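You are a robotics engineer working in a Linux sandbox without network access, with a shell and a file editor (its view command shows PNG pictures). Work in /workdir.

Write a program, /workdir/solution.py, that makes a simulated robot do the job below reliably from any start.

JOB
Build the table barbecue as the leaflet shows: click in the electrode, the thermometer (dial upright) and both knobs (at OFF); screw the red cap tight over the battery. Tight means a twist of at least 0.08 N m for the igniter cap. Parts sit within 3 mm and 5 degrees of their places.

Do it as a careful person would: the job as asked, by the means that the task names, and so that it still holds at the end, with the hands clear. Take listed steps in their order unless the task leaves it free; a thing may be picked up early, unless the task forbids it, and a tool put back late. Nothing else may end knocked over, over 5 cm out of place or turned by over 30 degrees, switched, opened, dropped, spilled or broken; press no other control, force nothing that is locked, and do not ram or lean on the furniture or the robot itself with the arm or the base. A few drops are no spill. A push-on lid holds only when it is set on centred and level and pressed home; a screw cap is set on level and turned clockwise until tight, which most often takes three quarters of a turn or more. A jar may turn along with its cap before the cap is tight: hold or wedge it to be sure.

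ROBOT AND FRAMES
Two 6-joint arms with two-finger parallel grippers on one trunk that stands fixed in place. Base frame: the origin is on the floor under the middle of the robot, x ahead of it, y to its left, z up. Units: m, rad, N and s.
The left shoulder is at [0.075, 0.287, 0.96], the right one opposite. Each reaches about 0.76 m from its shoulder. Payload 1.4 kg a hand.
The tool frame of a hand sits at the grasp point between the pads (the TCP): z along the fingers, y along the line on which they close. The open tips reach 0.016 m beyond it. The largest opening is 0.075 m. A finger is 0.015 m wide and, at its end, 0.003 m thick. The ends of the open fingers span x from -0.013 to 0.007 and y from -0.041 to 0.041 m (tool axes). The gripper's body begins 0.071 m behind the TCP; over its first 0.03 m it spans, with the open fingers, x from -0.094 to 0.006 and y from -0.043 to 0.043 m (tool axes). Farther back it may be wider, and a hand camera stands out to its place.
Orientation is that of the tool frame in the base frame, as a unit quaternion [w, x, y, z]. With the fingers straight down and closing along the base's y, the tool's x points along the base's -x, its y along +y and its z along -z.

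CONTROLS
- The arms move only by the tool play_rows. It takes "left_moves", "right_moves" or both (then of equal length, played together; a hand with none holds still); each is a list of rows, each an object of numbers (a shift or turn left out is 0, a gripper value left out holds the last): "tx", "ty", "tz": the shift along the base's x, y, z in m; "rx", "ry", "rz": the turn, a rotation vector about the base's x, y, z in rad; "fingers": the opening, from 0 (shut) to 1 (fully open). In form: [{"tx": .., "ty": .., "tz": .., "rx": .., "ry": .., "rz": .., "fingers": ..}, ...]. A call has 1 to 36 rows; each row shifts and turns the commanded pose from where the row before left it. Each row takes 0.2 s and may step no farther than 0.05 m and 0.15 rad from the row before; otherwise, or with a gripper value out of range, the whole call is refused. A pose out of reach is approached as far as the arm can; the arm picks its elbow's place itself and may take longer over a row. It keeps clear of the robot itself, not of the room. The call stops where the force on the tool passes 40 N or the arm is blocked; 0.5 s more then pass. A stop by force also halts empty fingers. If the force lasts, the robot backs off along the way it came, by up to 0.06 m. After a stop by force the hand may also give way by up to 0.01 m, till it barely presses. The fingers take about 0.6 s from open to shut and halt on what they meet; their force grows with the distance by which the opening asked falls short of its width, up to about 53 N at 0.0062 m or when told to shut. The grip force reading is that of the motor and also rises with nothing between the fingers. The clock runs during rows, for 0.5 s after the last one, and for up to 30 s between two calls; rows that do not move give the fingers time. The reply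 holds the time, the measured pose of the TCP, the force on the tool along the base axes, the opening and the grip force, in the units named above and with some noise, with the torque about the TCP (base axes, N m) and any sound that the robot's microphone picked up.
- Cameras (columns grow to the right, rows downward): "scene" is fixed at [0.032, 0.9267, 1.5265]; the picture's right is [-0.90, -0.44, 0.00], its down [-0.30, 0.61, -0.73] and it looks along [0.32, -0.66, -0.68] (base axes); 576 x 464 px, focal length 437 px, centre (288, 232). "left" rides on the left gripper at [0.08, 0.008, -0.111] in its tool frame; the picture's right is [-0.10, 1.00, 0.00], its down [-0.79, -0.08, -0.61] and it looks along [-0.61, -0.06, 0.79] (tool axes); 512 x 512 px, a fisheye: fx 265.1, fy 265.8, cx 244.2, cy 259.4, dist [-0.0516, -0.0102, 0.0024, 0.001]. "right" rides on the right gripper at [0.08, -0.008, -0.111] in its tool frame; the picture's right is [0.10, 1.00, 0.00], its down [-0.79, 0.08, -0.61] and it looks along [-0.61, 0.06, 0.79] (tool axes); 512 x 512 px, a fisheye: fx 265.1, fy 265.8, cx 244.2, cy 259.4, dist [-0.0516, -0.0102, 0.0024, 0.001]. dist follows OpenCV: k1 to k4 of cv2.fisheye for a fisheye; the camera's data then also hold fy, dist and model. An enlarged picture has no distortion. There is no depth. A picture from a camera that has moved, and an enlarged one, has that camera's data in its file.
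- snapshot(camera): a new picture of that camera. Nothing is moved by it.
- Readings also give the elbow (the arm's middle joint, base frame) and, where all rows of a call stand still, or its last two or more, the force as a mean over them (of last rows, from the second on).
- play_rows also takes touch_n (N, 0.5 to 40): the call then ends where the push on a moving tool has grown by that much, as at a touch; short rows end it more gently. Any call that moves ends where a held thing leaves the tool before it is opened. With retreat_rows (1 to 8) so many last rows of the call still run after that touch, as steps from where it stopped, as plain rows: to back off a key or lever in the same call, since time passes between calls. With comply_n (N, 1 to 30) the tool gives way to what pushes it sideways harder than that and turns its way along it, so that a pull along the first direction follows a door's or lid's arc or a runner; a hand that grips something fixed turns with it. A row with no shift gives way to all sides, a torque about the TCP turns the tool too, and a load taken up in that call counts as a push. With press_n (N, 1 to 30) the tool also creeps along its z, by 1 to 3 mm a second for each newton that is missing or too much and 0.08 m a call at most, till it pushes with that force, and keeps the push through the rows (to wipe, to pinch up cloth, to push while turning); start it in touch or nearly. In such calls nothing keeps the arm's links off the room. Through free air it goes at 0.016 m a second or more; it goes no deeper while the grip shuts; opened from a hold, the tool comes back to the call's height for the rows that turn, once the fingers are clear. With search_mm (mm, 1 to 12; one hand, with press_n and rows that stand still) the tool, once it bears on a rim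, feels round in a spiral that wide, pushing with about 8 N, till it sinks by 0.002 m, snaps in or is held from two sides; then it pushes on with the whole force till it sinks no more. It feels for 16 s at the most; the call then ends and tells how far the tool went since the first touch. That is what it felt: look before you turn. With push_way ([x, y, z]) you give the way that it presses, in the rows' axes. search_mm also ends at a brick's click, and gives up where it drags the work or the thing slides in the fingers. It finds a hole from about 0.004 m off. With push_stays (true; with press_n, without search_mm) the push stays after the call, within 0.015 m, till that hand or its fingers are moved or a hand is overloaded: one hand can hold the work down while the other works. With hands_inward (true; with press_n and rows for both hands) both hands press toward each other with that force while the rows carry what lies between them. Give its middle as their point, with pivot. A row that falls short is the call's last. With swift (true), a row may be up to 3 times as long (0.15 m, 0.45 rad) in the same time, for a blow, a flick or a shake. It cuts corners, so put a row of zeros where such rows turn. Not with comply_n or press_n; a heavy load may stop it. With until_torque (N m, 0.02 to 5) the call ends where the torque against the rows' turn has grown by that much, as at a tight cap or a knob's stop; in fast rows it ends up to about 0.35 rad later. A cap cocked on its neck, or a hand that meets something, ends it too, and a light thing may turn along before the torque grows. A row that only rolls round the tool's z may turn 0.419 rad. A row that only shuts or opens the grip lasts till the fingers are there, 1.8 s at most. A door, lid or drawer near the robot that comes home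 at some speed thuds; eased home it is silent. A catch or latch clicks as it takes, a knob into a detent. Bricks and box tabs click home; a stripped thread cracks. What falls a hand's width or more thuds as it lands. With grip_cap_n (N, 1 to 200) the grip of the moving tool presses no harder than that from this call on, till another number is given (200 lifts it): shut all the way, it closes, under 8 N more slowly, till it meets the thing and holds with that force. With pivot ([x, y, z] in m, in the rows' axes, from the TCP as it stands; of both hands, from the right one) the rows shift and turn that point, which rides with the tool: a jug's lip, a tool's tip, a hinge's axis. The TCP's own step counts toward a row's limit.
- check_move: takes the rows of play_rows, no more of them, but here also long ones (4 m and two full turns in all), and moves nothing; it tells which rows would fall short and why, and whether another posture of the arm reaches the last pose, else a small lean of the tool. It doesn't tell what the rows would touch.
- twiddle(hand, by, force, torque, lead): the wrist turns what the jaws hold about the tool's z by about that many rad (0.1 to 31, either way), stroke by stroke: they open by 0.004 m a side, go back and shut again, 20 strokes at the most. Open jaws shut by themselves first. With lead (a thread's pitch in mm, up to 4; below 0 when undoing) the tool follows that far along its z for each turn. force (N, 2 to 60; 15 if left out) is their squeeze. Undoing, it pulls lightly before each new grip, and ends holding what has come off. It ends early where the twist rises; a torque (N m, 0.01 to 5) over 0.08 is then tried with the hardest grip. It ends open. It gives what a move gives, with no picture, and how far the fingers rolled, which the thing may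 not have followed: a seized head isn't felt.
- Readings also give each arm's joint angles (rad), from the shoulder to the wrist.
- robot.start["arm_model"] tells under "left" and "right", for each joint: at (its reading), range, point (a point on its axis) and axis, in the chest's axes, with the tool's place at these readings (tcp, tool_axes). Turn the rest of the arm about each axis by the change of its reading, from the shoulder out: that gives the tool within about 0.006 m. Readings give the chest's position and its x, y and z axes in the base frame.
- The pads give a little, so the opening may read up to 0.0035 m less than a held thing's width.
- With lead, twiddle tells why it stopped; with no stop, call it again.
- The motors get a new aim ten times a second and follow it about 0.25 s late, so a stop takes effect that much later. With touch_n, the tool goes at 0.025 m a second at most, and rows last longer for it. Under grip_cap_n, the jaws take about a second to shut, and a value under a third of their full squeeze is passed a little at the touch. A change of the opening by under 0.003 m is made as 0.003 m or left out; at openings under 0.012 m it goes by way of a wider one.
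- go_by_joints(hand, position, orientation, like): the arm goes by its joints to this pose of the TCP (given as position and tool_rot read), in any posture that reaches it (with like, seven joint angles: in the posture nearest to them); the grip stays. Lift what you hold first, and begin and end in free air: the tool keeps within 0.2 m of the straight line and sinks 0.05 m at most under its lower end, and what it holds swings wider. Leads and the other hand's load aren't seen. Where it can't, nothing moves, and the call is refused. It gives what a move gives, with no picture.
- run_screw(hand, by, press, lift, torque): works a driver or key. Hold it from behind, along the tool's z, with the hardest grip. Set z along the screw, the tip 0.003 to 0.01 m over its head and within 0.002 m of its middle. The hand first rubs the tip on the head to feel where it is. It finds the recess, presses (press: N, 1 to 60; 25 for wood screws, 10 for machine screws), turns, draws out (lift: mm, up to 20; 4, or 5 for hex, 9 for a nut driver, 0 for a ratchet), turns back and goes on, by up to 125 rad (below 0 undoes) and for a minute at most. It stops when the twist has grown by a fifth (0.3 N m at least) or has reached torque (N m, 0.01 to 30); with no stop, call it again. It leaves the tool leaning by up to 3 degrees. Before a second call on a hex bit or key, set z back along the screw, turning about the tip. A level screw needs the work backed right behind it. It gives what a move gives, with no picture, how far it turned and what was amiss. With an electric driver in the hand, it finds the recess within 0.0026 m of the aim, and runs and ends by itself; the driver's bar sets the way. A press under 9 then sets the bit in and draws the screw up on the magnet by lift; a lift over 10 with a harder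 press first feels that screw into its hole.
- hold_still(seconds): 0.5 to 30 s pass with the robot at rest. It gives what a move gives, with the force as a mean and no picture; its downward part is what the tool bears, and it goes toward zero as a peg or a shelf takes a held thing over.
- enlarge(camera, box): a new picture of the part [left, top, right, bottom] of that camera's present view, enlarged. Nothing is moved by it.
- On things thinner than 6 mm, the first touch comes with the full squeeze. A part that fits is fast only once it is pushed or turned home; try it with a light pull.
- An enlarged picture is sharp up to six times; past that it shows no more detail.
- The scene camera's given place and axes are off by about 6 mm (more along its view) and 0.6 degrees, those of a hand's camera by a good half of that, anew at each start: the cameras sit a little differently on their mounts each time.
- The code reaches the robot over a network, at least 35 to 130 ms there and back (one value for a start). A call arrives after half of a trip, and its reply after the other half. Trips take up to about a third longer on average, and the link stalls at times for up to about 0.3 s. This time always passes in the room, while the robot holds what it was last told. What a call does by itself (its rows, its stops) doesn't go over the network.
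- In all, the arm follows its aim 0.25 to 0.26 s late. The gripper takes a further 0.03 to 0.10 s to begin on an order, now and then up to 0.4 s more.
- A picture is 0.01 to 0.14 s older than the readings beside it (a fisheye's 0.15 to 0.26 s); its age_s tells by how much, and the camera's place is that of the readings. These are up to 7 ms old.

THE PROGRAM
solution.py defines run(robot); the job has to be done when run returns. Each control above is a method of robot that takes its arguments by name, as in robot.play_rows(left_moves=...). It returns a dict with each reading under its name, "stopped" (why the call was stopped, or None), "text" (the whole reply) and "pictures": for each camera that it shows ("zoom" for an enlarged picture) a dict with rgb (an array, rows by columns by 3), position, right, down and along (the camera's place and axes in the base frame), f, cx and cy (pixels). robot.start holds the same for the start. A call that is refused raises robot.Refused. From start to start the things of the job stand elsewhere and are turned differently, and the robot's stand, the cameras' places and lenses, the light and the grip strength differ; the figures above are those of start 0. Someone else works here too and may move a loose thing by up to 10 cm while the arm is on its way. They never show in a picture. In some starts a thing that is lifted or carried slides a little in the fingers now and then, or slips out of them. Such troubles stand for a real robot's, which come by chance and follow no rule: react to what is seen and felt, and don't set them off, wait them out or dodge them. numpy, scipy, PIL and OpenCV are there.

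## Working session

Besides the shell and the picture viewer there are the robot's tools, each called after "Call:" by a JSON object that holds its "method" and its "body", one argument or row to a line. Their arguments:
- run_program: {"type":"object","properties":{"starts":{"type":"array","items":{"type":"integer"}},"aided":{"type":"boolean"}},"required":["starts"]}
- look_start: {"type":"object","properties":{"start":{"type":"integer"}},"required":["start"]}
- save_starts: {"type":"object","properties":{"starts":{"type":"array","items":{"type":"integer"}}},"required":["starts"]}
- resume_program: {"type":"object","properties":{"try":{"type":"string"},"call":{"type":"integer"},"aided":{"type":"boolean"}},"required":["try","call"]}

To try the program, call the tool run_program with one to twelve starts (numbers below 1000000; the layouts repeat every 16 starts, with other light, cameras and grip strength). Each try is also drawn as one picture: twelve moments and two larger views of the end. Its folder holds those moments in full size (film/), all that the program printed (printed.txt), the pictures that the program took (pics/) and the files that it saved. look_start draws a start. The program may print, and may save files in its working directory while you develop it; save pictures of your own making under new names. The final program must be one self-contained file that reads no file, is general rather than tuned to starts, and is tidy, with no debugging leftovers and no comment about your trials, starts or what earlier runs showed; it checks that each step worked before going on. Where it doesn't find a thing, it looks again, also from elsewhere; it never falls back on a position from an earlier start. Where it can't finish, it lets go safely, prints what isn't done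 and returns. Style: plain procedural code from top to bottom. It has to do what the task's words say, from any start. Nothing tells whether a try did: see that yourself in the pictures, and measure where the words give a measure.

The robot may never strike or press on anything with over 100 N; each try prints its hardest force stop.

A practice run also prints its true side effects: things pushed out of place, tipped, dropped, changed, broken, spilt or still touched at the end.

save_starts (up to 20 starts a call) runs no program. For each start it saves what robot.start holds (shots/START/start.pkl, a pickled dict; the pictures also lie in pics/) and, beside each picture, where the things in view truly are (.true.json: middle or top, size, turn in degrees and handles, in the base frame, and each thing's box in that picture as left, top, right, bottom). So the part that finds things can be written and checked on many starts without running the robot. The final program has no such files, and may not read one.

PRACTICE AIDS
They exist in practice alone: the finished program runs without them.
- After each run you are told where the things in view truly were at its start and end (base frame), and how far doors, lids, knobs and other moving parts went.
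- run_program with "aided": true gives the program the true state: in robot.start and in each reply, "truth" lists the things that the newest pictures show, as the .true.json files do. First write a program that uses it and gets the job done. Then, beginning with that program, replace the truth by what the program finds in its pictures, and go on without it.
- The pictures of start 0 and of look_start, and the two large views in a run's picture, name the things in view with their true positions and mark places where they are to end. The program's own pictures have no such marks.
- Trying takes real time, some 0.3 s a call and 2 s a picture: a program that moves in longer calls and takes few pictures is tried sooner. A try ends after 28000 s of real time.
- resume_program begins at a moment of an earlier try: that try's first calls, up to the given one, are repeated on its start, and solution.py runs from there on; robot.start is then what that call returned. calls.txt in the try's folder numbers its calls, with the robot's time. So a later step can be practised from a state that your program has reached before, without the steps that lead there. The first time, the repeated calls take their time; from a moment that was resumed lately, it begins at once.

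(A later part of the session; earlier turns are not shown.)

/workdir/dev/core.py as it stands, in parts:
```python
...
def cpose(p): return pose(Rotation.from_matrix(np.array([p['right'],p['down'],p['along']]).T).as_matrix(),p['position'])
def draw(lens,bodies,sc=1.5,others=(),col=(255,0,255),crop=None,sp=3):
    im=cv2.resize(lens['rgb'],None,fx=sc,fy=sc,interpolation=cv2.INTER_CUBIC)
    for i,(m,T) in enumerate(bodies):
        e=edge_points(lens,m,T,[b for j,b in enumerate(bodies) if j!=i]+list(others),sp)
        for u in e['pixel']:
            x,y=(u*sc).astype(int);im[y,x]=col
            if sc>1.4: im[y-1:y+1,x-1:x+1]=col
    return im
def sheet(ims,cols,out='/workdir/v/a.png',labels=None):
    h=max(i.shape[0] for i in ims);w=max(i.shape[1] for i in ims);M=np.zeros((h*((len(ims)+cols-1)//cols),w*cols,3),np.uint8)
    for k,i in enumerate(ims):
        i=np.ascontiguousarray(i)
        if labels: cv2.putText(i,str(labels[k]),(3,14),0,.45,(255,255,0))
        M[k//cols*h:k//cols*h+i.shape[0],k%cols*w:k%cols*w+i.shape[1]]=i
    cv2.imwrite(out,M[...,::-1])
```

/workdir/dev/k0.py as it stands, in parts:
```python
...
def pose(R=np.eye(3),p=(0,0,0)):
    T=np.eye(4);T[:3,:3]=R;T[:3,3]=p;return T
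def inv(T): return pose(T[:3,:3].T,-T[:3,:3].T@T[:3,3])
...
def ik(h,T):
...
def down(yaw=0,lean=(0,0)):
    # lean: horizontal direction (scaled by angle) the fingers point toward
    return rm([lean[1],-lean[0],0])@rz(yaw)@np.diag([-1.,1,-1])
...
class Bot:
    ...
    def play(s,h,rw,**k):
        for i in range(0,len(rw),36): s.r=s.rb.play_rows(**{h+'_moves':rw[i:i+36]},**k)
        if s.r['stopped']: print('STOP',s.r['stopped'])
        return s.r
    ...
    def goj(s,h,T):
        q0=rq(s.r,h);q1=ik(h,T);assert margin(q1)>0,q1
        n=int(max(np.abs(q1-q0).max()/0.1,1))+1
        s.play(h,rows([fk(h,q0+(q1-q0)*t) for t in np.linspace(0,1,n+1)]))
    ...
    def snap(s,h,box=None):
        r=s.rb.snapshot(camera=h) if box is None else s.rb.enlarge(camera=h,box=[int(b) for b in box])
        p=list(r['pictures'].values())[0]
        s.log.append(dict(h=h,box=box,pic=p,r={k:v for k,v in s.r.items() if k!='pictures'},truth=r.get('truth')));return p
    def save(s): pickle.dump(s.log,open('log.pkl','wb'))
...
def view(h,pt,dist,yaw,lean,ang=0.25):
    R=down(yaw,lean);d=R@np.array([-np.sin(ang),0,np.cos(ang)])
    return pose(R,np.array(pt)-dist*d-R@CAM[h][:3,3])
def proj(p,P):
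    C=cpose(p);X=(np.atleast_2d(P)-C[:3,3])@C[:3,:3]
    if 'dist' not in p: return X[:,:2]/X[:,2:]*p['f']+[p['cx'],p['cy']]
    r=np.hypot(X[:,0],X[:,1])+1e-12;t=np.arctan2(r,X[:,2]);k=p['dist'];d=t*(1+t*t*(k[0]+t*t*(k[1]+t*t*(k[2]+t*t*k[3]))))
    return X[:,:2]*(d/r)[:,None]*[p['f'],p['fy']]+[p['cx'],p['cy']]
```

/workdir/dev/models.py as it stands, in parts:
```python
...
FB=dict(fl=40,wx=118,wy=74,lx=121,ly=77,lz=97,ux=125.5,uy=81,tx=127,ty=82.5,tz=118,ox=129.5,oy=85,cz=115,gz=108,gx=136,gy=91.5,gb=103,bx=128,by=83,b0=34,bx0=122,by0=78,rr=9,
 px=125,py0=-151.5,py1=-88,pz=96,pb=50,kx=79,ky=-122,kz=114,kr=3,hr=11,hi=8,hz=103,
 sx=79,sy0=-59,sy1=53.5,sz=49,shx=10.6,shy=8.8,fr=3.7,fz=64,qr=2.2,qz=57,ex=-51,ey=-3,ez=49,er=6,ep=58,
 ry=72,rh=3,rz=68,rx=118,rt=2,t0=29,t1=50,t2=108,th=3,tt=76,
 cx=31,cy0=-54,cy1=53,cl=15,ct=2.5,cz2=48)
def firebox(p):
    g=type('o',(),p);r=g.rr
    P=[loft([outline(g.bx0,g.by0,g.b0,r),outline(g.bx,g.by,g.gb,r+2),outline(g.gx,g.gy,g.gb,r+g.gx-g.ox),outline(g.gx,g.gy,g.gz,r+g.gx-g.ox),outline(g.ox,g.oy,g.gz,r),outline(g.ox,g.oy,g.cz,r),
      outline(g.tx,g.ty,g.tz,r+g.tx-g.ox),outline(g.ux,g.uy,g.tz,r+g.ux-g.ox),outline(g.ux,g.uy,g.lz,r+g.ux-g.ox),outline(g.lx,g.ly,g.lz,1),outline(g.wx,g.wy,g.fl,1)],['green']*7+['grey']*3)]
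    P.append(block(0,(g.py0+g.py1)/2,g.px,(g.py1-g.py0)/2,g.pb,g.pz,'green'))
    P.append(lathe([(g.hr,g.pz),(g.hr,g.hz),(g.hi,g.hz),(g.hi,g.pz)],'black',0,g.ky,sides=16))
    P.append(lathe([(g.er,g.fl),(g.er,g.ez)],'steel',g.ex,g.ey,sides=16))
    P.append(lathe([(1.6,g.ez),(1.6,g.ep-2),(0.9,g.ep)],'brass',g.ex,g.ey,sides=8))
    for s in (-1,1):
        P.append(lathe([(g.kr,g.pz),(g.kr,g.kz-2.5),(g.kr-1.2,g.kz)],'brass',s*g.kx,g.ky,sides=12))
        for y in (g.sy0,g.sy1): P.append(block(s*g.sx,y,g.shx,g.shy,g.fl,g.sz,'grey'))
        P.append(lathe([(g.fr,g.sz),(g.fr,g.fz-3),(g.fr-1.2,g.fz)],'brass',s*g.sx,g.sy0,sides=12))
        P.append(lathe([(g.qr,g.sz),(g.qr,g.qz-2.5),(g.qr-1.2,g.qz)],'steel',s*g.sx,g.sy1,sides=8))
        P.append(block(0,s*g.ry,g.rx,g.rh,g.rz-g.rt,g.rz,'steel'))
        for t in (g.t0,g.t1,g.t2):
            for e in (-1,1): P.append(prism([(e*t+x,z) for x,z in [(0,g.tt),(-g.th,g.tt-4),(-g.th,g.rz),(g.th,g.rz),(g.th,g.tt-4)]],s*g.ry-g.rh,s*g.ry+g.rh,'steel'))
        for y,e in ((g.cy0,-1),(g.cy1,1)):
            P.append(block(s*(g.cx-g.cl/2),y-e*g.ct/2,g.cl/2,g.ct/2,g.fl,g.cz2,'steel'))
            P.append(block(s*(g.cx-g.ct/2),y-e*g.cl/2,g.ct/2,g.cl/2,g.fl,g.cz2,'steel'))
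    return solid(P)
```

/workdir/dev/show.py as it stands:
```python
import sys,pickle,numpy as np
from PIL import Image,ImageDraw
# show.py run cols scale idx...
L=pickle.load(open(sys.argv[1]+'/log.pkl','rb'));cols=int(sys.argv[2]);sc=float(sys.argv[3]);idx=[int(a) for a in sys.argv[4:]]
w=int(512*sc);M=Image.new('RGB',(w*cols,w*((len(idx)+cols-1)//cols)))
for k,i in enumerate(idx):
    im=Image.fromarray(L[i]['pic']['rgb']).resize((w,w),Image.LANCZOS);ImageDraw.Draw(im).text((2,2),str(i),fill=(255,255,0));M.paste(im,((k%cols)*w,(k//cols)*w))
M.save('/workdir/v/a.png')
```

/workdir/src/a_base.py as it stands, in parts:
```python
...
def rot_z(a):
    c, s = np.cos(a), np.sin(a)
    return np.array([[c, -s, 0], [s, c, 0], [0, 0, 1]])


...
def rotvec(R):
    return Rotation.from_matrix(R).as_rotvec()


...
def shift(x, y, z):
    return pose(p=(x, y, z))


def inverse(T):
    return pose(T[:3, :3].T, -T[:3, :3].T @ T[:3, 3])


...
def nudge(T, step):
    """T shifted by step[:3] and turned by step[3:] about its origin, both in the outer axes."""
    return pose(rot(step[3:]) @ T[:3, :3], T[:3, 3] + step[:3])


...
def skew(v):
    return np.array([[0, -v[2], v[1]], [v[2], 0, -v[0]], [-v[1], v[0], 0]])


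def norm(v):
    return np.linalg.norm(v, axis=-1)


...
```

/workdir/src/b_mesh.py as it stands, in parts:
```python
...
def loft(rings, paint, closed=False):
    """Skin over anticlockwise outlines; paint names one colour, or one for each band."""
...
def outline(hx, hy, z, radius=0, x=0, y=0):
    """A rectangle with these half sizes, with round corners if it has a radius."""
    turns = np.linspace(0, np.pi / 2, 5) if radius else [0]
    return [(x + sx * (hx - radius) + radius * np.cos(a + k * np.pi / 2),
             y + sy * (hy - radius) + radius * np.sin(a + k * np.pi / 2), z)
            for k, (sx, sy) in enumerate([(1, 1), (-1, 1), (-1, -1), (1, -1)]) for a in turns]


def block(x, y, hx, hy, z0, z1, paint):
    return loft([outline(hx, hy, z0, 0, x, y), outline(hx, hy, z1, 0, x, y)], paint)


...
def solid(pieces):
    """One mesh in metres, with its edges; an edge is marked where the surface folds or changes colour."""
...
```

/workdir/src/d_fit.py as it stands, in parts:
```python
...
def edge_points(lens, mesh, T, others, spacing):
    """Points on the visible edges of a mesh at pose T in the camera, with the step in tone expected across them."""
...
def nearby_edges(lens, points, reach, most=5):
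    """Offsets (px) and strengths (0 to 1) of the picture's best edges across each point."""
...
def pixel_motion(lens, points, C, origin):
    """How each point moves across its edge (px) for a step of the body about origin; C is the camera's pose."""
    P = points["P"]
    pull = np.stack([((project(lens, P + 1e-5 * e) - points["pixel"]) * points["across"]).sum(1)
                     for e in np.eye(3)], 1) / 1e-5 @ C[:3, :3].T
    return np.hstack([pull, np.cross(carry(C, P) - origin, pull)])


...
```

View /workdir/v/a.png

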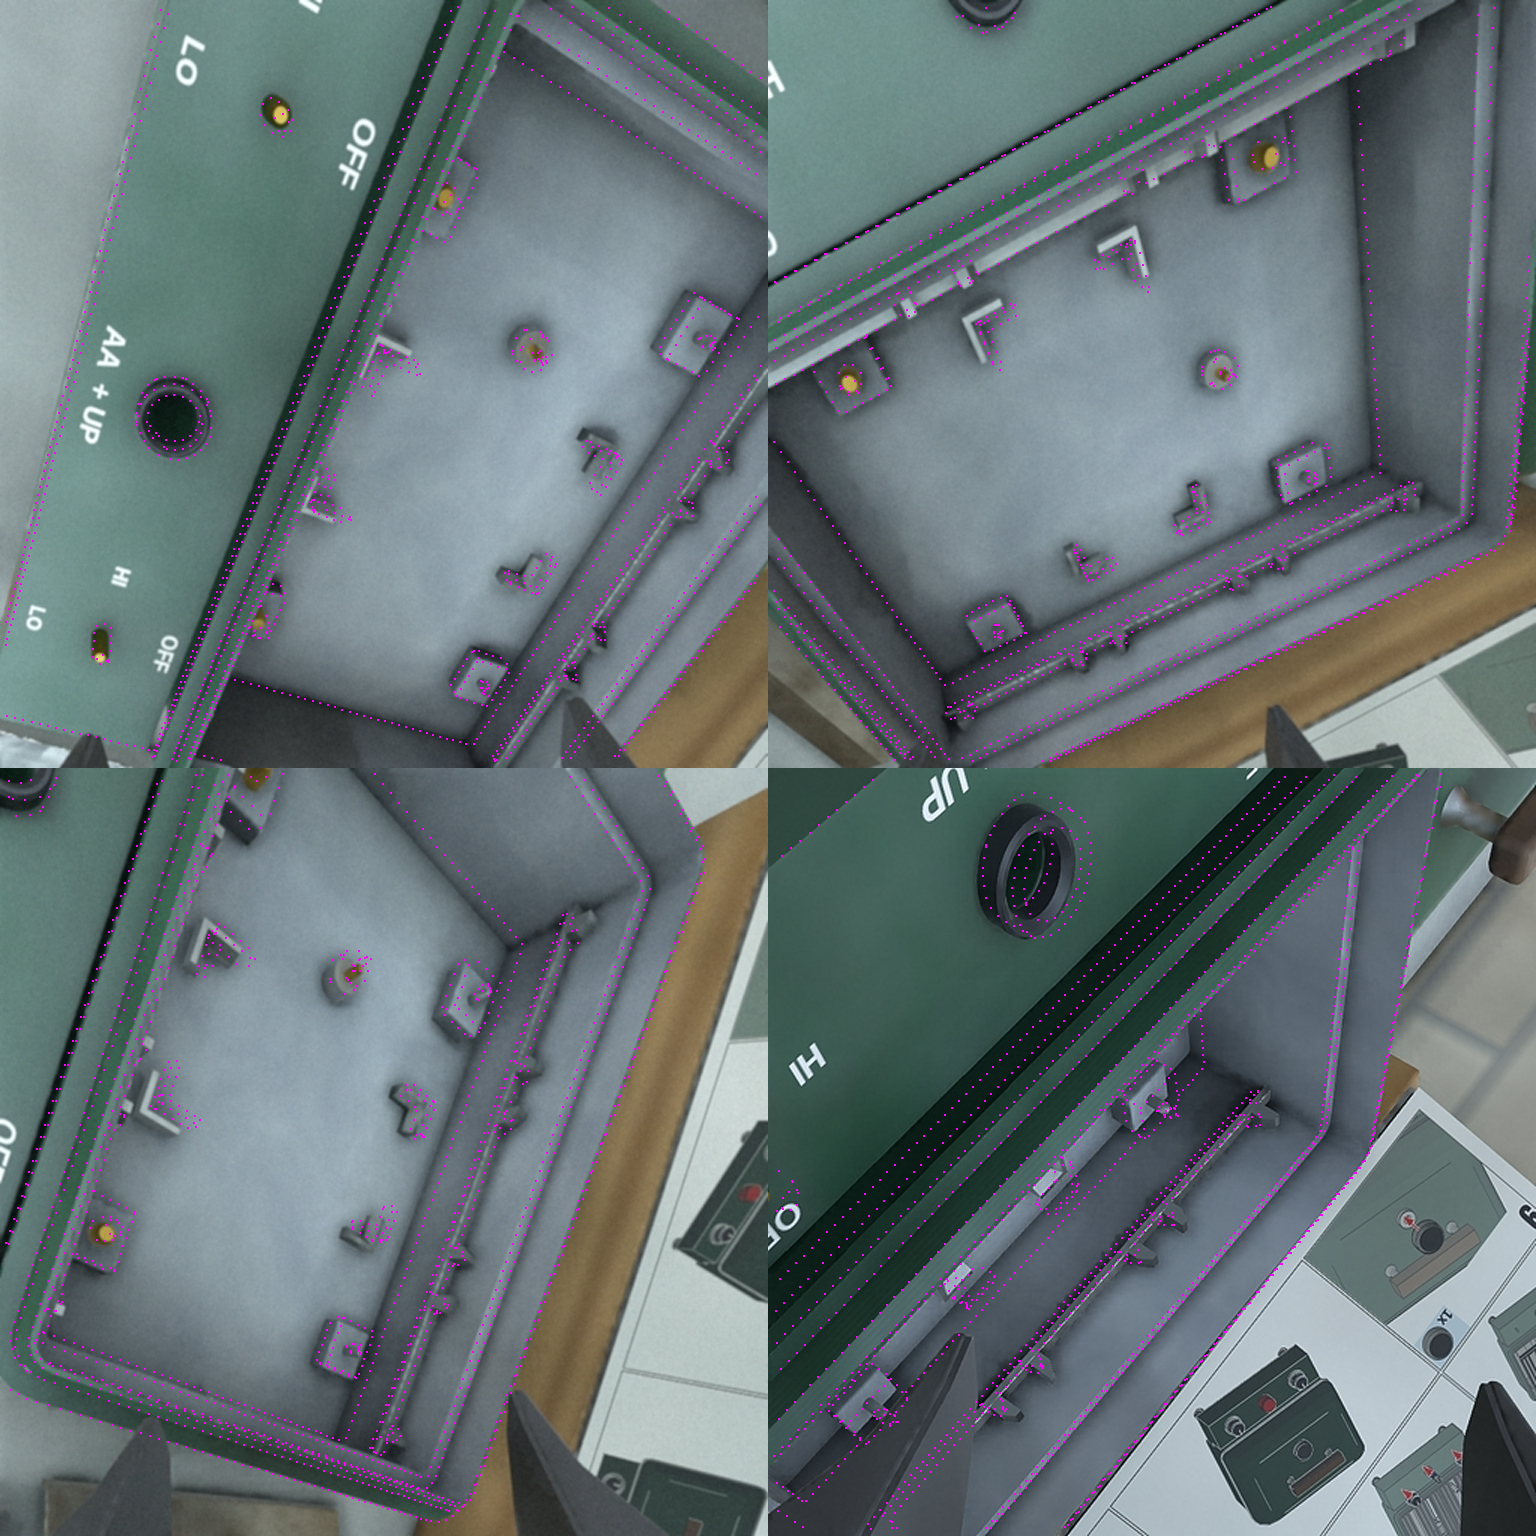

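```bash
cd /workdir; cat >> dev/core.py <<'E'
def refine(build,p,groups,fixed=(),iters=8,scan=3.0,prior=2.0,pose_sd=(0.004,0.02),verbose=True,sp=4):
    """groups: dicts with views [(lens,C)], T, others; refines shape p and each T"""
    p=dict(p);keys=[k for k in p if k not in fixed];K=len(keys)
    for it in range(iters):
        m=build(p);dV=np.stack([(build({**p,k:p[k]+0.01})['points']-m['points'])/0.01 for k in keys],-1)
        data=[]
        for g in groups:
            Js,Jp,pl,st=[],[],[],[]
            for lens,C in g['views']:
                B=inverse(C);e=edge_points(lens,m,B@g['T'],[(a,B@S) for a,S in g.get('others',[])],sp)
                if len(e['P'])<5: continue
                J=pixel_motion(lens,e,C,g['T'][:3,3]);a,b=m['edges'][e['edge'],:2].T;s=e['share'][:,None,None]
                Js.append(np.einsum('ij,ijk->ik',J[:,:3]@g['T'][:3,:3],dV[a]*(1-s)+dV[b]*s));Jp.append(J)
                f=nearby_edges(lens,e,int(np.clip(np.median(norm(J[:,:3]))*scan*MM+3,6,40)),8);pl.append(f[0]);st.append(f[1])
            data.append([np.vstack(x) for x in (Js,Jp,pl,st)])
        Js=np.vstack([d[0] for d in data]);pl=np.vstack([d[2] for d in data]);st=np.vstack([d[3] for d in data])
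        dp=np.zeros(K);cur=np.zeros(len(Js))
        if it<iters-2:
            for k in np.random.permutation(K):
                i=np.flatnonzero(abs(Js[:,k])>0.05)
                if len(i)<10: continue
                ts=np.linspace(-scan,scan,25)
                sc=[(st[i]*np.exp(-.5*((pl[i]-(cur[i]+Js[i,k]*t)[:,None])/1.2)**2)).max(1).mean()-0.002*t*t for t in ts]
                dp[k]=ts[np.argmax(sc)];cur+=Js[:,k]*dp[k]
        dx=[np.zeros(6) for g in groups];W=np.diag(1/np.repeat(pose_sd,3)**2)
        for wd in (1.8,1.4,1.1,1,1):
            H=np.eye(K)/prior**2*10;r=np.zeros(K);back=[];tot=[]
            for (A,B,pl,st),x,g in zip(data,dx,groups):
                mt=st*np.exp(-.5*((pl-(A@dp+B@x)[:,None])/wd)**2);j=mt.argmax(1);w=mt[np.arange(len(j)),j];aim=pl[np.arange(len(j)),j];tot.append(w.mean())
                Hb=np.linalg.inv(B.T*w@B+g.get('W',W));AB=A.T*w@B;rb=B.T@(w*aim)
                H+=A.T*w@A-AB@Hb@AB.T;r+=A.T@(w*aim)-AB@Hb@rb;back.append((Hb,AB,rb))
            dp=np.linalg.solve(H,r);dx=[Hb@(rb-AB.T@dp) for Hb,AB,rb in back]
        for k,d in zip(keys,dp): p[k]=round(float(p[k]+d),2)
        for g,x,t in zip(groups,dx,tot): g['T']=nudge(g['T'],x);g['score']=t
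        if verbose: print(it,round(np.mean(tot),3),round(min(tot),2),round(abs(dp).max(),2),end=' | ')
    print();print('dict('+','.join(f'{k}={v:g}' for k,v in p.items())+')')
    return p
E
cat > dev/t2.py <<'E'
exec(open('/workdir/dev/core.py').read());exec(open('/workdir/dev/models.py').read())
m=firebox(FB);G=[]
hand=solid([loft([[(-15,s*39-3,17),(9,s*39-3,17),(9,s*39+3,17),(-15,s*39+3,17)],[(-90,s*45-12,-70),(6,s*45-12,-70),(6,s*45+12,-70),(-90,s*45+12,-70)]][::-1],'hand') for s in (-1,1)]+[block(-44,0,50,50,-140,-65,'hand')])
for run,yaw,c in (('008_start12',-95,(.416,.261)),('008_start14',-178,(.479,.257))):
  L=pickle.load(open(f'runs/{run}/log.pkl','rb'))
  F=pose(rot_z(yaw*DEG),[*c,0.74])@shift(0,0.030,0)
  for i in range(6,len(L)-1):
    if L[i]['box'] is not None or L[i+1]['box'] is None: continue
    C=cpose(L[i]['pic']);d=F[:3,3]-C[:3,3];h=L[i]['h'];r=L[i]['r']
    H=pose(Rotation.from_quat(r[h+'_tool_rot'],scalar_first=True).as_matrix(),r[h+'_position'])
    S=np.block([[np.eye(3)*0.005,-skew(d)*0.03],[np.zeros((3,3)),np.eye(3)*0.03]])
    r=fit([(L[i]['pic'],C)],m,F,S,[(hand,H)],rounds=5)
    if r['score']>0.45: G.append(dict(views=[(L[i]['pic'],C),(L[i+1]['pic'],cpose(L[i+1]['pic']))],T=r['T'],others=[(hand,H)],id=(run,i)))
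print(len(G))
p=refine(firebox,FB,G,fixed=('gx','tz'),iters=7,sp=6)
pickle.dump((p,[(g['id'],g['T'],g['score']) for g in G]),open('dev/fb.pkl','wb'))
m=firebox(p)
sheet([draw(g['views'][1][0],[(m,inverse(g['views'][1][1])@g['T'])],1.5,sp=5) for g in [G[2],G[14],[g for g in G if g['id']==('008_start14',18)][0],[g for g in G if g['id']==('008_start14',6)][0]]],2)
E
time python3 dev/t2.py
cat > solution.py <<'E'
import sys; sys.path.insert(0,'/workdir/dev')
from k0 import *
def run(robot):
    b=Bot(robot)
    b.goj('left',pose(down(0),[0.27,0.3,0.98]))
    TL=pose(down(0),[0.33,0.06,0.96])
    b.goj('right',pose(down(0),[0.25,-0.3,0.98]))
    for yaw in (0,-1.5,0.8):
        b.goj('left',pose(down(yaw),[0.33,0.08,0.96]))
        if yaw==0:
            T=view('right',[0.35,0.08,1.0],0.3,np.pi/2,(0,1.25),0.3);print(ik('right',T))
            b.goj('right',T)
        b.play('left',[{}]*3);p=b.snap('right');u=proj(p,b.T('left')[:3,3]+[0,0,0.04])[0];b.snap('right',[u[0]-70,u[1]-70,u[0]+70,u[1]+70])
        u=proj(p,b.T('left')[:3,3]+[0,0,0.0])[0];b.snap('right',[u[0]-35,u[1]-35,u[0]+35,u[1]+35])
    for f in (1,0.6,0.3,0.1,0):
        b.play('right',[{'fingers':f}]+[{}]*3);b.snap('right');b.snap('right',[144,160,344,360])
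        b.play('left',[{'fingers':f}]+[{}]*3);b.snap('left');b.snap('left',[144,160,344,360])
    b.save()
E
```

```text
63
0 0.557 0.39 4.88 | 1 0.605 0.43 4.73 | 2 0.616 0.43 5.53 | 3 0.621 0.43 3.21 | 4 0.624 0.43 3.98 | 5 0.625 0.43 0.95 | 6 0.628 0.43 1.03 | 
dict(fl=36.26,wx=115.42,wy=69.81,lx=120.02,ly=75.04,lz=97.46,ux=126.15,uy=81.1,tx=125.92,ty=81.12,tz=118,ox=130.01,oy=85.11,cz=114.89,gz=108.01,gx=136,gy=91.19,gb=104.02,bx=130.45,by=86.09,b0=27.23,bx0=125.52,by0=81.53,rr=10.37,px=124.9,py0=-151.89,py1=-91.53,pz=94.85,pb=45.97,kx=80.09,ky=-122,kz=109.24,kr=2.54,hr=10.66,hi=7.28,hz=99.83,sx=80.06,sy0=-57.78,sy1=57.9,sz=41.27,shx=10.88,shy=7.85,fr=3.54,fz=51.74,qr=2.48,qz=51.32,ex=-52.07,ey=-0.02,ez=39.94,er=1.43,ep=47.9,ry=72.54,rh=3.5,rz=68.7,rx=112.95,rt=-1.34,t0=29.15,t1=50.89,t2=109.25,th=3.05,tt=81.52,cx=34.09,cy0=-56.55,cy1=56.27,cl=15.24,ct=0.3,cz2=36.97)
real	0m39.196s
user	0m37.492s
sys	0m1.010s
```

View /workdir/v/a.png

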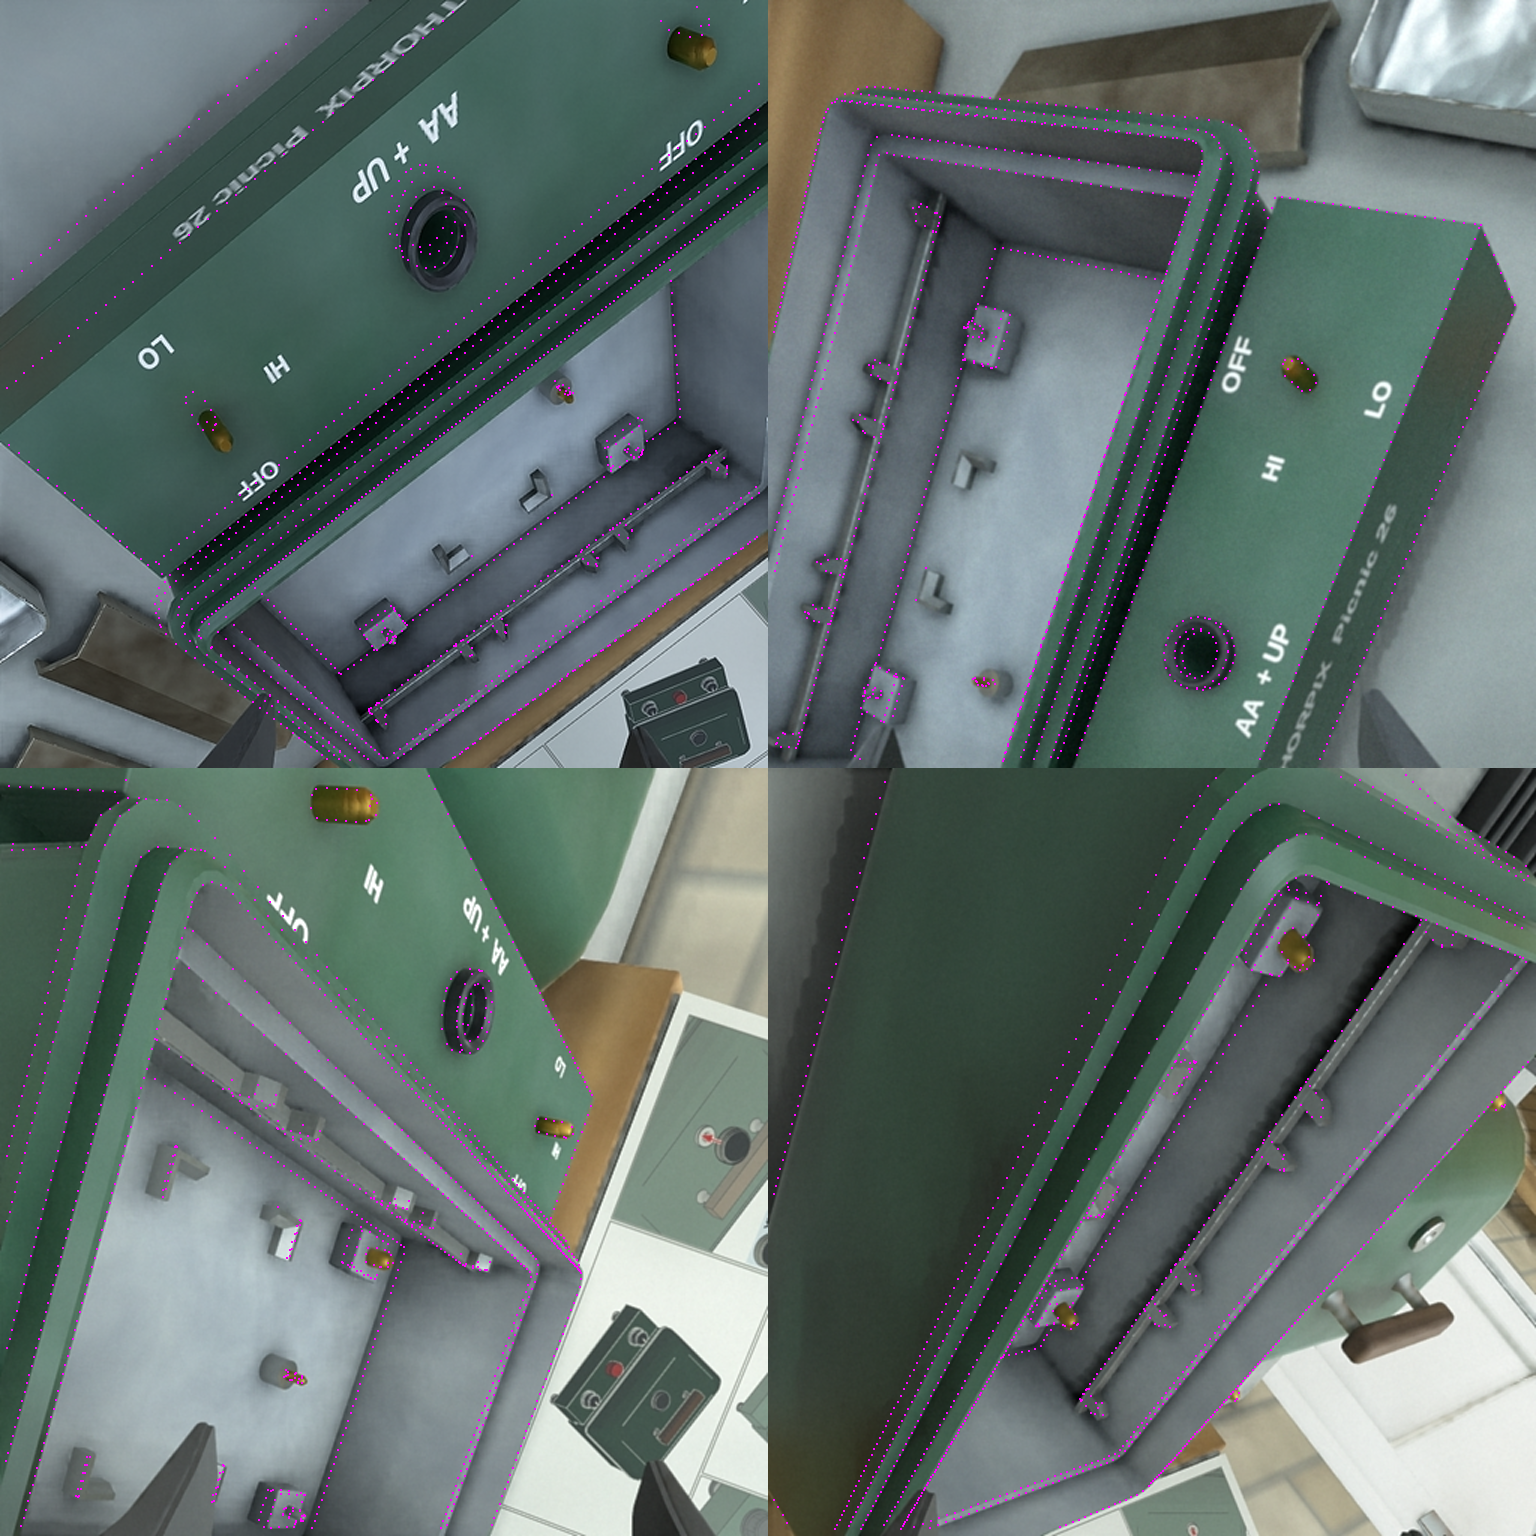

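Call:
{"method": "run_program", "body": {
  "starts": [12]
}}

```text
start 12: the program ran to its end; ended at 40 s after 48 calls; force stops 0; side effects: none; picture: runs/009_start12/film.png
truly, at the start (base frame, m): barbecue firebox middle [0.416, 0.261, 0.799], turned -95.0 degrees; foil grease cup middle [0.326, 0.051, 0.751], turned -98.0 degrees; burner tube middle [0.535, -0.154, 0.751], turned -97.0 degrees; burner tube middle [0.482, -0.213, 0.751], turned 86.0 degrees; flame tent middle [0.47, 0.067, 0.751], turned -86.0 degrees; flame tent middle [0.497, -0.021, 0.751], turned -88.0 degrees; flame tent middle [0.49, -0.089, 0.751], turned -90.0 degrees; half grate middle [0.286, 0.632, 0.747], turned -91.0 degrees; half grate middle [0.303, 0.483, 0.747], turned -90.0 degrees; igniter battery middle [0.689, -0.152, 0.765], turned 146.0 degrees; barbecue hood middle [0.495, 0.563, 0.793], turned -90.0 degrees; spark electrode middle [0.353, -0.019, 0.746], turned -79.0 degrees; burner knob middle [0.283, -0.062, 0.752], turned -57.0 degrees; burner knob middle [0.246, -0.144, 0.752], turned -138.0 degrees; igniter cap middle [0.253, 0.156, 0.752], turned 85.0 degrees; hood thermometer middle [0.338, -0.217, 0.758], turned -65.0 degrees
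truly, at the end (base frame, m): barbecue firebox middle [0.416, 0.261, 0.799], turned -95.0 degrees; foil grease cup middle [0.326, 0.051, 0.751], turned -98.0 degrees; burner tube middle [0.535, -0.154, 0.751], turned -97.0 degrees; burner tube middle [0.482, -0.213, 0.751], turned 86.0 degrees; flame tent middle [0.47, 0.067, 0.751], turned -86.0 degrees; flame tent middle [0.497, -0.021, 0.751], turned -88.0 degrees; flame tent middle [0.49, -0.089, 0.751], turned -90.0 degrees; half grate middle [0.286, 0.632, 0.747], turned -91.0 degrees; half grate middle [0.303, 0.483, 0.747], turned -90.0 degrees; igniter battery middle [0.689, -0.152, 0.765], turned 146.0 degrees; barbecue hood middle [0.495, 0.563, 0.793], turned -90.0 degrees; spark electrode middle [0.353, -0.019, 0.746], turned -79.0 degrees; burner knob middle [0.283, -0.062, 0.752], turned -57.0 degrees; burner knob middle [0.246, -0.144, 0.752], turned -138.0 degrees; igniter cap middle [0.253, 0.156, 0.752], turned 85.0 degrees; hood thermometer middle [0.338, -0.217, 0.758], turned -65.0 degrees
[ 0.23220946 -0.09004905  1.98335735  0.64255093  0.39365273 -0.92732894]
```

```bash
cd /workdir; python3 - <<'E'
s=open('dev/models.py').read()
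i=s.index('def firebox')
s='''FB=dict(fl=30.5,lx=120,ly=75,lz=97.6,ux=126,uy=81,tx=127.2,ty=82.2,tz=118,ox=130,oy=85,cz=115,gz=108,gx=136,gy=91,gb=104,bx=130,by=85,b0=28,bx0=125,by0=80,rr=10,
 px=125,py0=-152,py1=-91,pz=95,pb=46,kx=80,ky=-122,kz=109.3,kr=3,hr=10.6,hi=7.6,hz=100,
 sx=80,sy0=-58,sy1=58,sz=41.2,shx=11,shy=8.5,fr=3.5,fz=52,qr=2.3,qz=51,ex=-52,ey=0,ez=40,er=6,ep=49,
 ry=72,rh=3,rz=69,rx=118,rt=3,t0=29,t1=51,t2=109,th=3,tt=80,
 cx=32,cy0=-54,cy1=54,cl=15,ct=2.5,cz2=39)
'''+s[i:].replace('outline(g.wx,g.wy,g.fl,1)','outline(g.lx,g.ly,g.fl,1)')
open('dev/models.py','w').write(s)
s=open('dev/t2.py').read().replace("r['score']>0.45","r['score']>0.55").replace("iters=7,sp=6","iters=6,sp=6,scan=1.5").replace("G.append(","print(end='+');G.append(")
s=s[:s.index('sheet(')]+"sheet([draw(g['views'][1][0],[(m,inverse(g['views'][1][1])@g['T'])],1.5,sp=4) for g in [G[14],[g for g in G if g['id']==('008_start14',18)][0]]],2,'v/b.png')\n"
open('dev/t2.py','w').write(s)
E
python3 dev/t2.py; python3 dev/show.py runs/009_start12 5 0.75 1 2 4 5 7 8 10 18 26 28
```

```text
++++++++++++++++++++++++++++++++++++++++++++++++++++++++++++60
0 0.665 0.57 2.33 | 1 0.675 0.56 1.06 | 2 0.674 0.55 0.1 | 3 0.674 0.55 0.12 | 4 0.674 0.55 0.18 | 5 0.674 0.55 0.24 | 
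dict(fl=29.43,lx=120.02,ly=75.01,lz=97.47,ux=126.09,uy=81.16,tx=125.9,ty=81.17,tz=118,ox=130,oy=85.14,cz=114.89,gz=108.02,gx=136,gy=91.21,gb=104.04,bx=130.52,by=86.17,b0=27.05,bx0=125.51,by0=81.38,rr=10.36,px=124.88,py0=-151.97,py1=-91.56,pz=94.86,pb=45.84,kx=80.05,ky=-122.05,kz=109.17,kr=2.57,hr=10.67,hi=7.31,hz=99.83,sx=80.06,sy0=-57.14,sy1=57.13,sz=41.01,shx=10.83,shy=8.93,fr=3.29,fz=51.59,qr=2.25,qz=51.76,ex=-52.05,ey=-0.02,ez=39.33,er=5.87,ep=48.31,ry=72.39,rh=3.34,rz=68.73,rx=120.8,rt=0,t0=29.15,t1=50.88,t2=109.24,th=3.06,tt=81.38,cx=32.33,cy0=-53.92,cy1=56.26,cl=12.88,ct=2.5,cz2=37.6)
```

View /workdir/v/b.png

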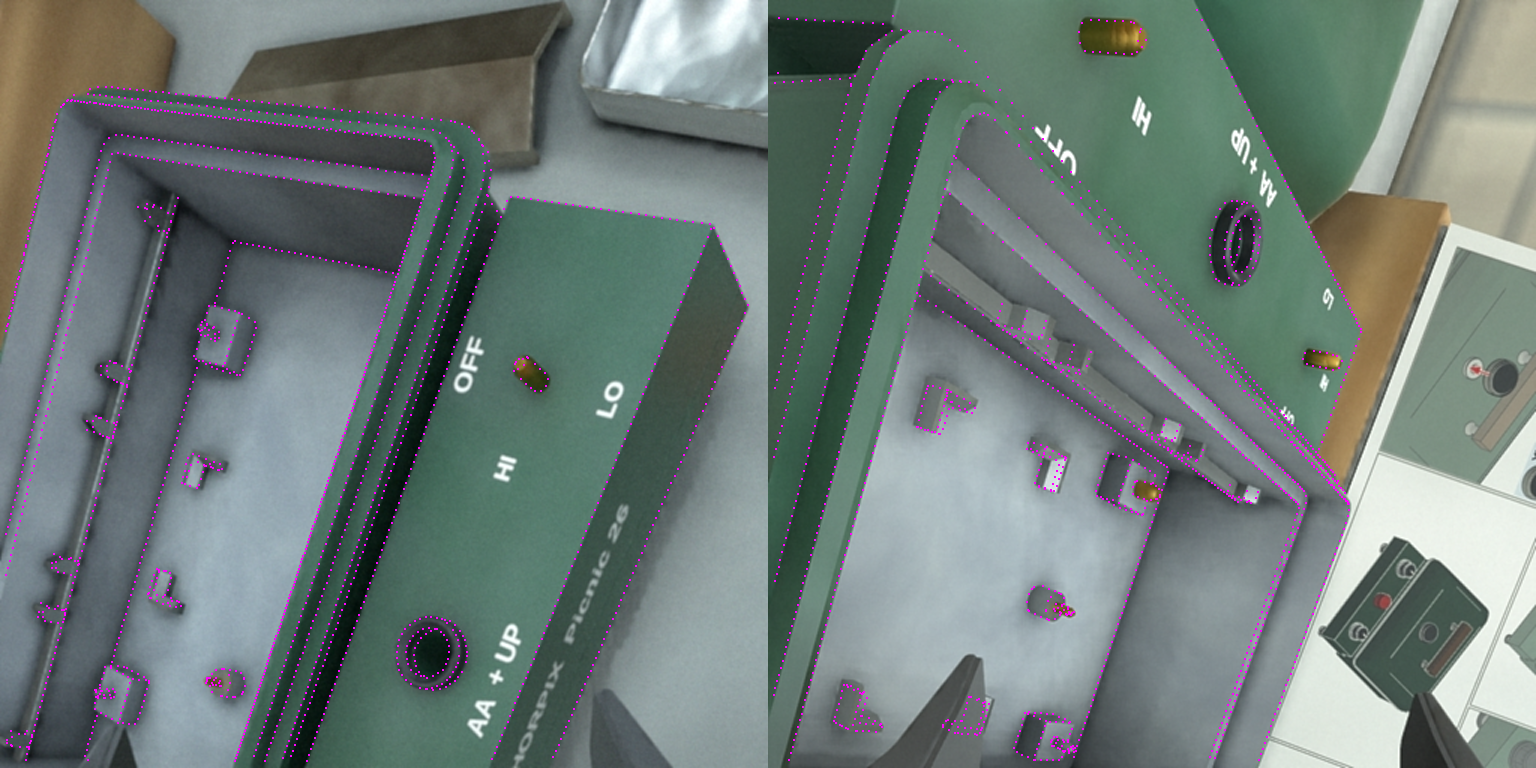

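View /workdir/v/a.png

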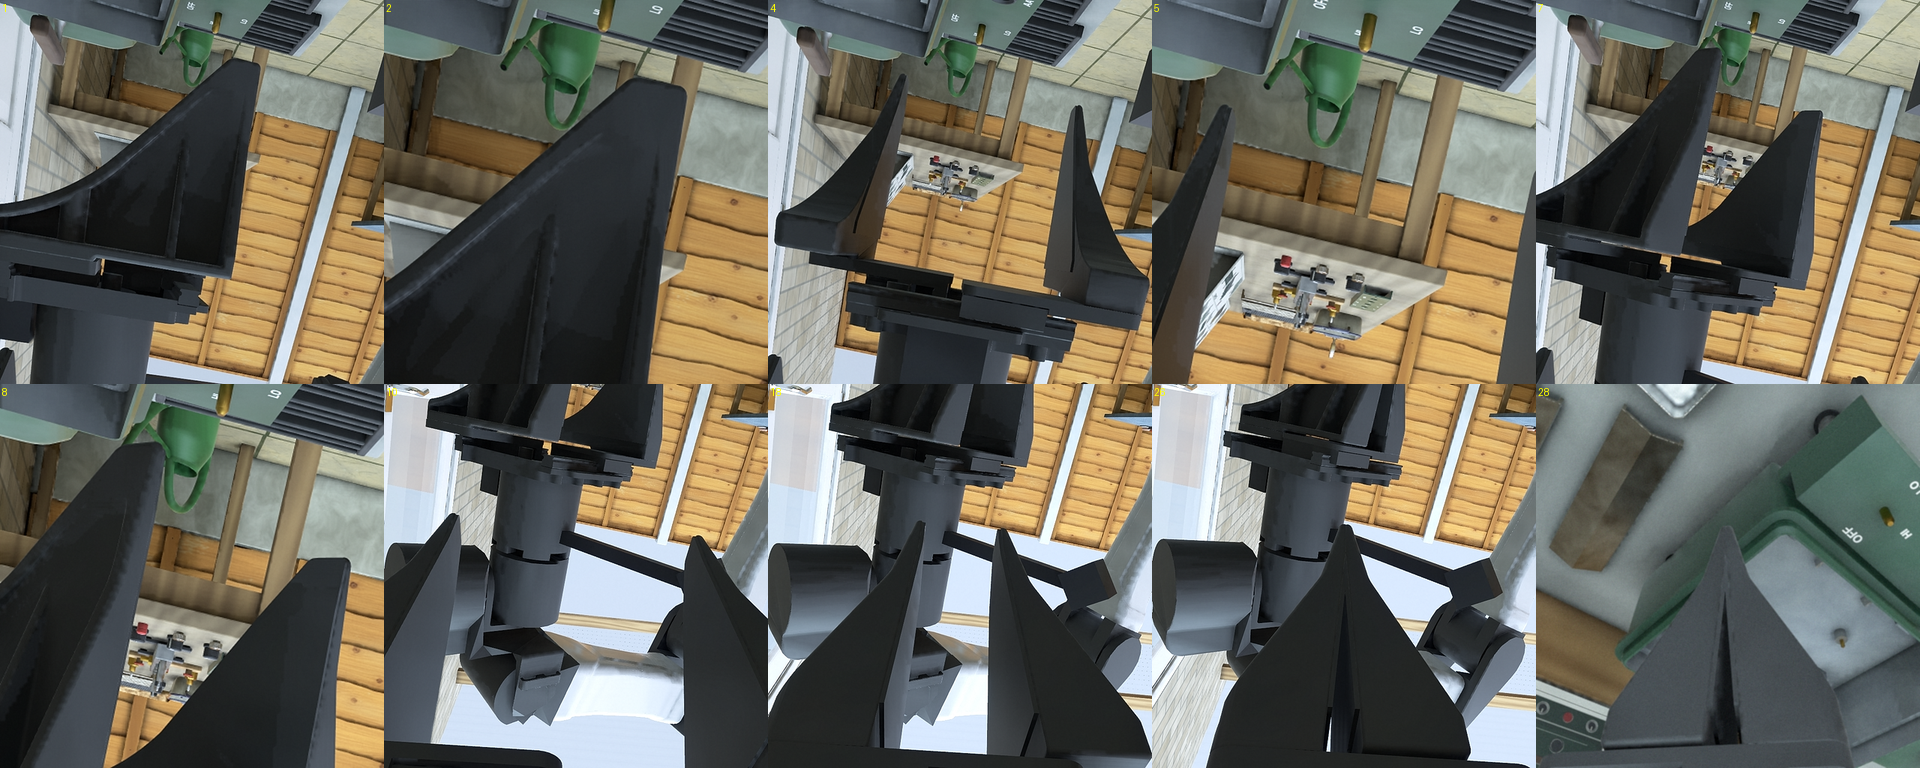

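```bash
cd /workdir; python3 - <<'E'
s=open('dev/core.py').read()
s=s.replace("""        m=build(p);dV=np.stack([(build({**p,k:p[k]+0.01})['points']-m['points'])/0.01 for k in keys],-1)
""","""        M={}
        for arg in {v[2:] for g in groups for v in g['views']}:
            m=build(p,*arg);M[arg]=m,np.stack([(build({**p,k:p[k]+0.01},*arg)['points']-m['points'])/0.01 for k in keys],-1)
""").replace("for lens,C in g['views']:\n","for lens,C,*arg in g['views']:\n                m,dV=M[tuple(arg)]\n")
s+='''
def rpose(r,h): return pose(Rotation.from_quat(r[h+'_tool_rot'],scalar_first=True).as_matrix(),r[h+'_position'])
def camspread(C,T,dp=0.005,dr=0.03): return np.block([[np.eye(3)*dp,-skew(T[:3,3]-C[:3,3])*dr],[np.zeros((3,3)),np.eye(3)*dr]])
'''
open('dev/core.py','w').write(s)
E
cat >> dev/models.py <<'E'
FZ=[16,14,0,-12,-25,-40,-55,-70]
FI=dict(a0=3,a1=5,a2=6,a3=6,b0=-2,b1=-5,b2=-15,b3=-24,b4=-35,b5=-48,b6=-66,b7=-94,o0=2,o1=3,o2=5,o3=8,o4=13,o5=19,o6=24,o7=25,i0=0,i1=0,i2=3,z0=16)
def fingers(p,gap):
    R=[]
    for k,z in enumerate(FZ):
        a=p['a0'] if k==0 else np.interp(z,[-70,0,14],[p['a3'],p['a2'],p['a1']]);i=np.interp(z,[-70,-12,16],[p['i2'],p['i1'],p['i0']])+gap/2;o=p[f'o{k}']+gap/2;b=p[f'b{k}']
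        z+=(p['z0']-16)*(k<2)
        R.append([(a,o,z),(b,o,z),(b,i,z),(a,i,z)])
    R=np.array(R)[::-1]
    return solid([loft(R,'hand'),loft(R[:,::-1]*(1,-1,1),'hand')])
E
cat > dev/t3.py <<'E'
exec(open('/workdir/dev/core.py').read());exec(open('/workdir/dev/models.py').read())
L=pickle.load(open('runs/009_start12/log.pkl','rb'));G=[]
for i in (0,3,6):
    C=cpose(L[i]['pic']);T=rpose(L[i]['r'],'left');m=fingers(FI,75)
    r=fit([(L[i]['pic'],C)],m,T,camspread(C,T,.01,.04),rounds=5);print(r['score'],r['z'])
    G.append(dict(views=[(L[j]['pic'],cpose(L[j]['pic']),75) for j in (i+1,i+2)],T=r['T']))
for h,o in (('right',0),('left',2)):
    V=[(L[j]['pic'],inverse(rpose(L[j]['r'],h))@cpose(L[j]['pic']),round(L[j]['r'][h+'_finger_gap']*1000,1)) for k in range(5) for j in (9+4*k+o,10+4*k+o)]
    print([v[2] for v in V])
    r=fit([V[0][:2]],fingers(FI,V[0][2]),np.eye(4),camspread(V[0][1],np.eye(4),.003,.006),rounds=4);print(r['score'],r['z'],r['T'][:3,3])
    G.append(dict(views=V,T=r['T'],W=np.diag([1e6]*3+[1e6]*3)))
p=refine(fingers,FI,G,fixed=('z0','i0','a3'),iters=10,scan=3,prior=4)
print([g['T'][:3,3] for g in G[3:]],[rotvec(g['T'][:3,:3])/DEG for g in G[3:]])
sheet([draw(v[0],[(fingers(p,v[2]),inverse(v[1])@g['T'])],1.0,sp=4) for g,k in ((G[0],0),(G[1],0),(G[2],0),(G[3],1),(G[4],5),(G[4],0)) for v in [g['views'][k]]],3)
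E
python3 dev/t3.py
```

```text
0.7749610731398774 [-0.0304  0.5694 -2.5411  0.8282  2.0014  0.853 ]
0.6179318521982514 [-0.5107 -1.9223 -2.4899  1.9217  2.7075 -0.1863]
0.6792707722023034 [-0.2174  0.6689 -2.0022  0.581   2.9885  0.4438]
[74.9, 74.9, 45.0, 45.0, 23.0, 23.0, 7.9, 7.9, 0.0, 0.0]
0.44542232395637993 [-0.2539  0.2015 -0.1578 -0.0308 -0.3404  1.3851] [-0.0011 -0.     -0.0006]
[74.9, 74.9, 45.0, 45.0, 23.0, 23.0, 7.9, 7.9, 0.0, 0.0]
0.46342814067347343 [-1.2435 -1.3279  0.49   -2.1633 -1.2272 -1.0566] [-0.0046 -0.002   0.001 ]
0 0.461 0.36 5.57 | 1 0.497 0.39 3.62 | 2 0.495 0.41 2.61 | 3 0.503 0.42 3.81 | 4 0.493 0.42 2.49 | 5 0.495 0.43 1.9 | 6 0.497 0.42 1.16 | 7 0.493 0.42 2.33 | 8 0.493 0.43 0.39 | 9 0.496 0.43 0.37 | 
dict(a0=-11.45,a1=4.23,a2=4.03,a3=6,b0=0.34,b1=-7.85,b2=-20.58,b3=-30.9,b4=-41.15,b5=-55.7,b6=-76.88,b7=-105.38,o0=4.09,o1=2.98,o2=5.57,o3=7.46,o4=12.52,o5=18.6,o6=24.4,o7=24.29,i0=0,i1=0.92,i2=3.9,z0=16)
[array([ 0.0006, -0.    , -0.0014]), array([-0.0032, -0.0013,  0.001 ])] [array([-0.4423,  0.0895,  0.0376]), array([-0.3265,  0.1841,  0.4888])]
```

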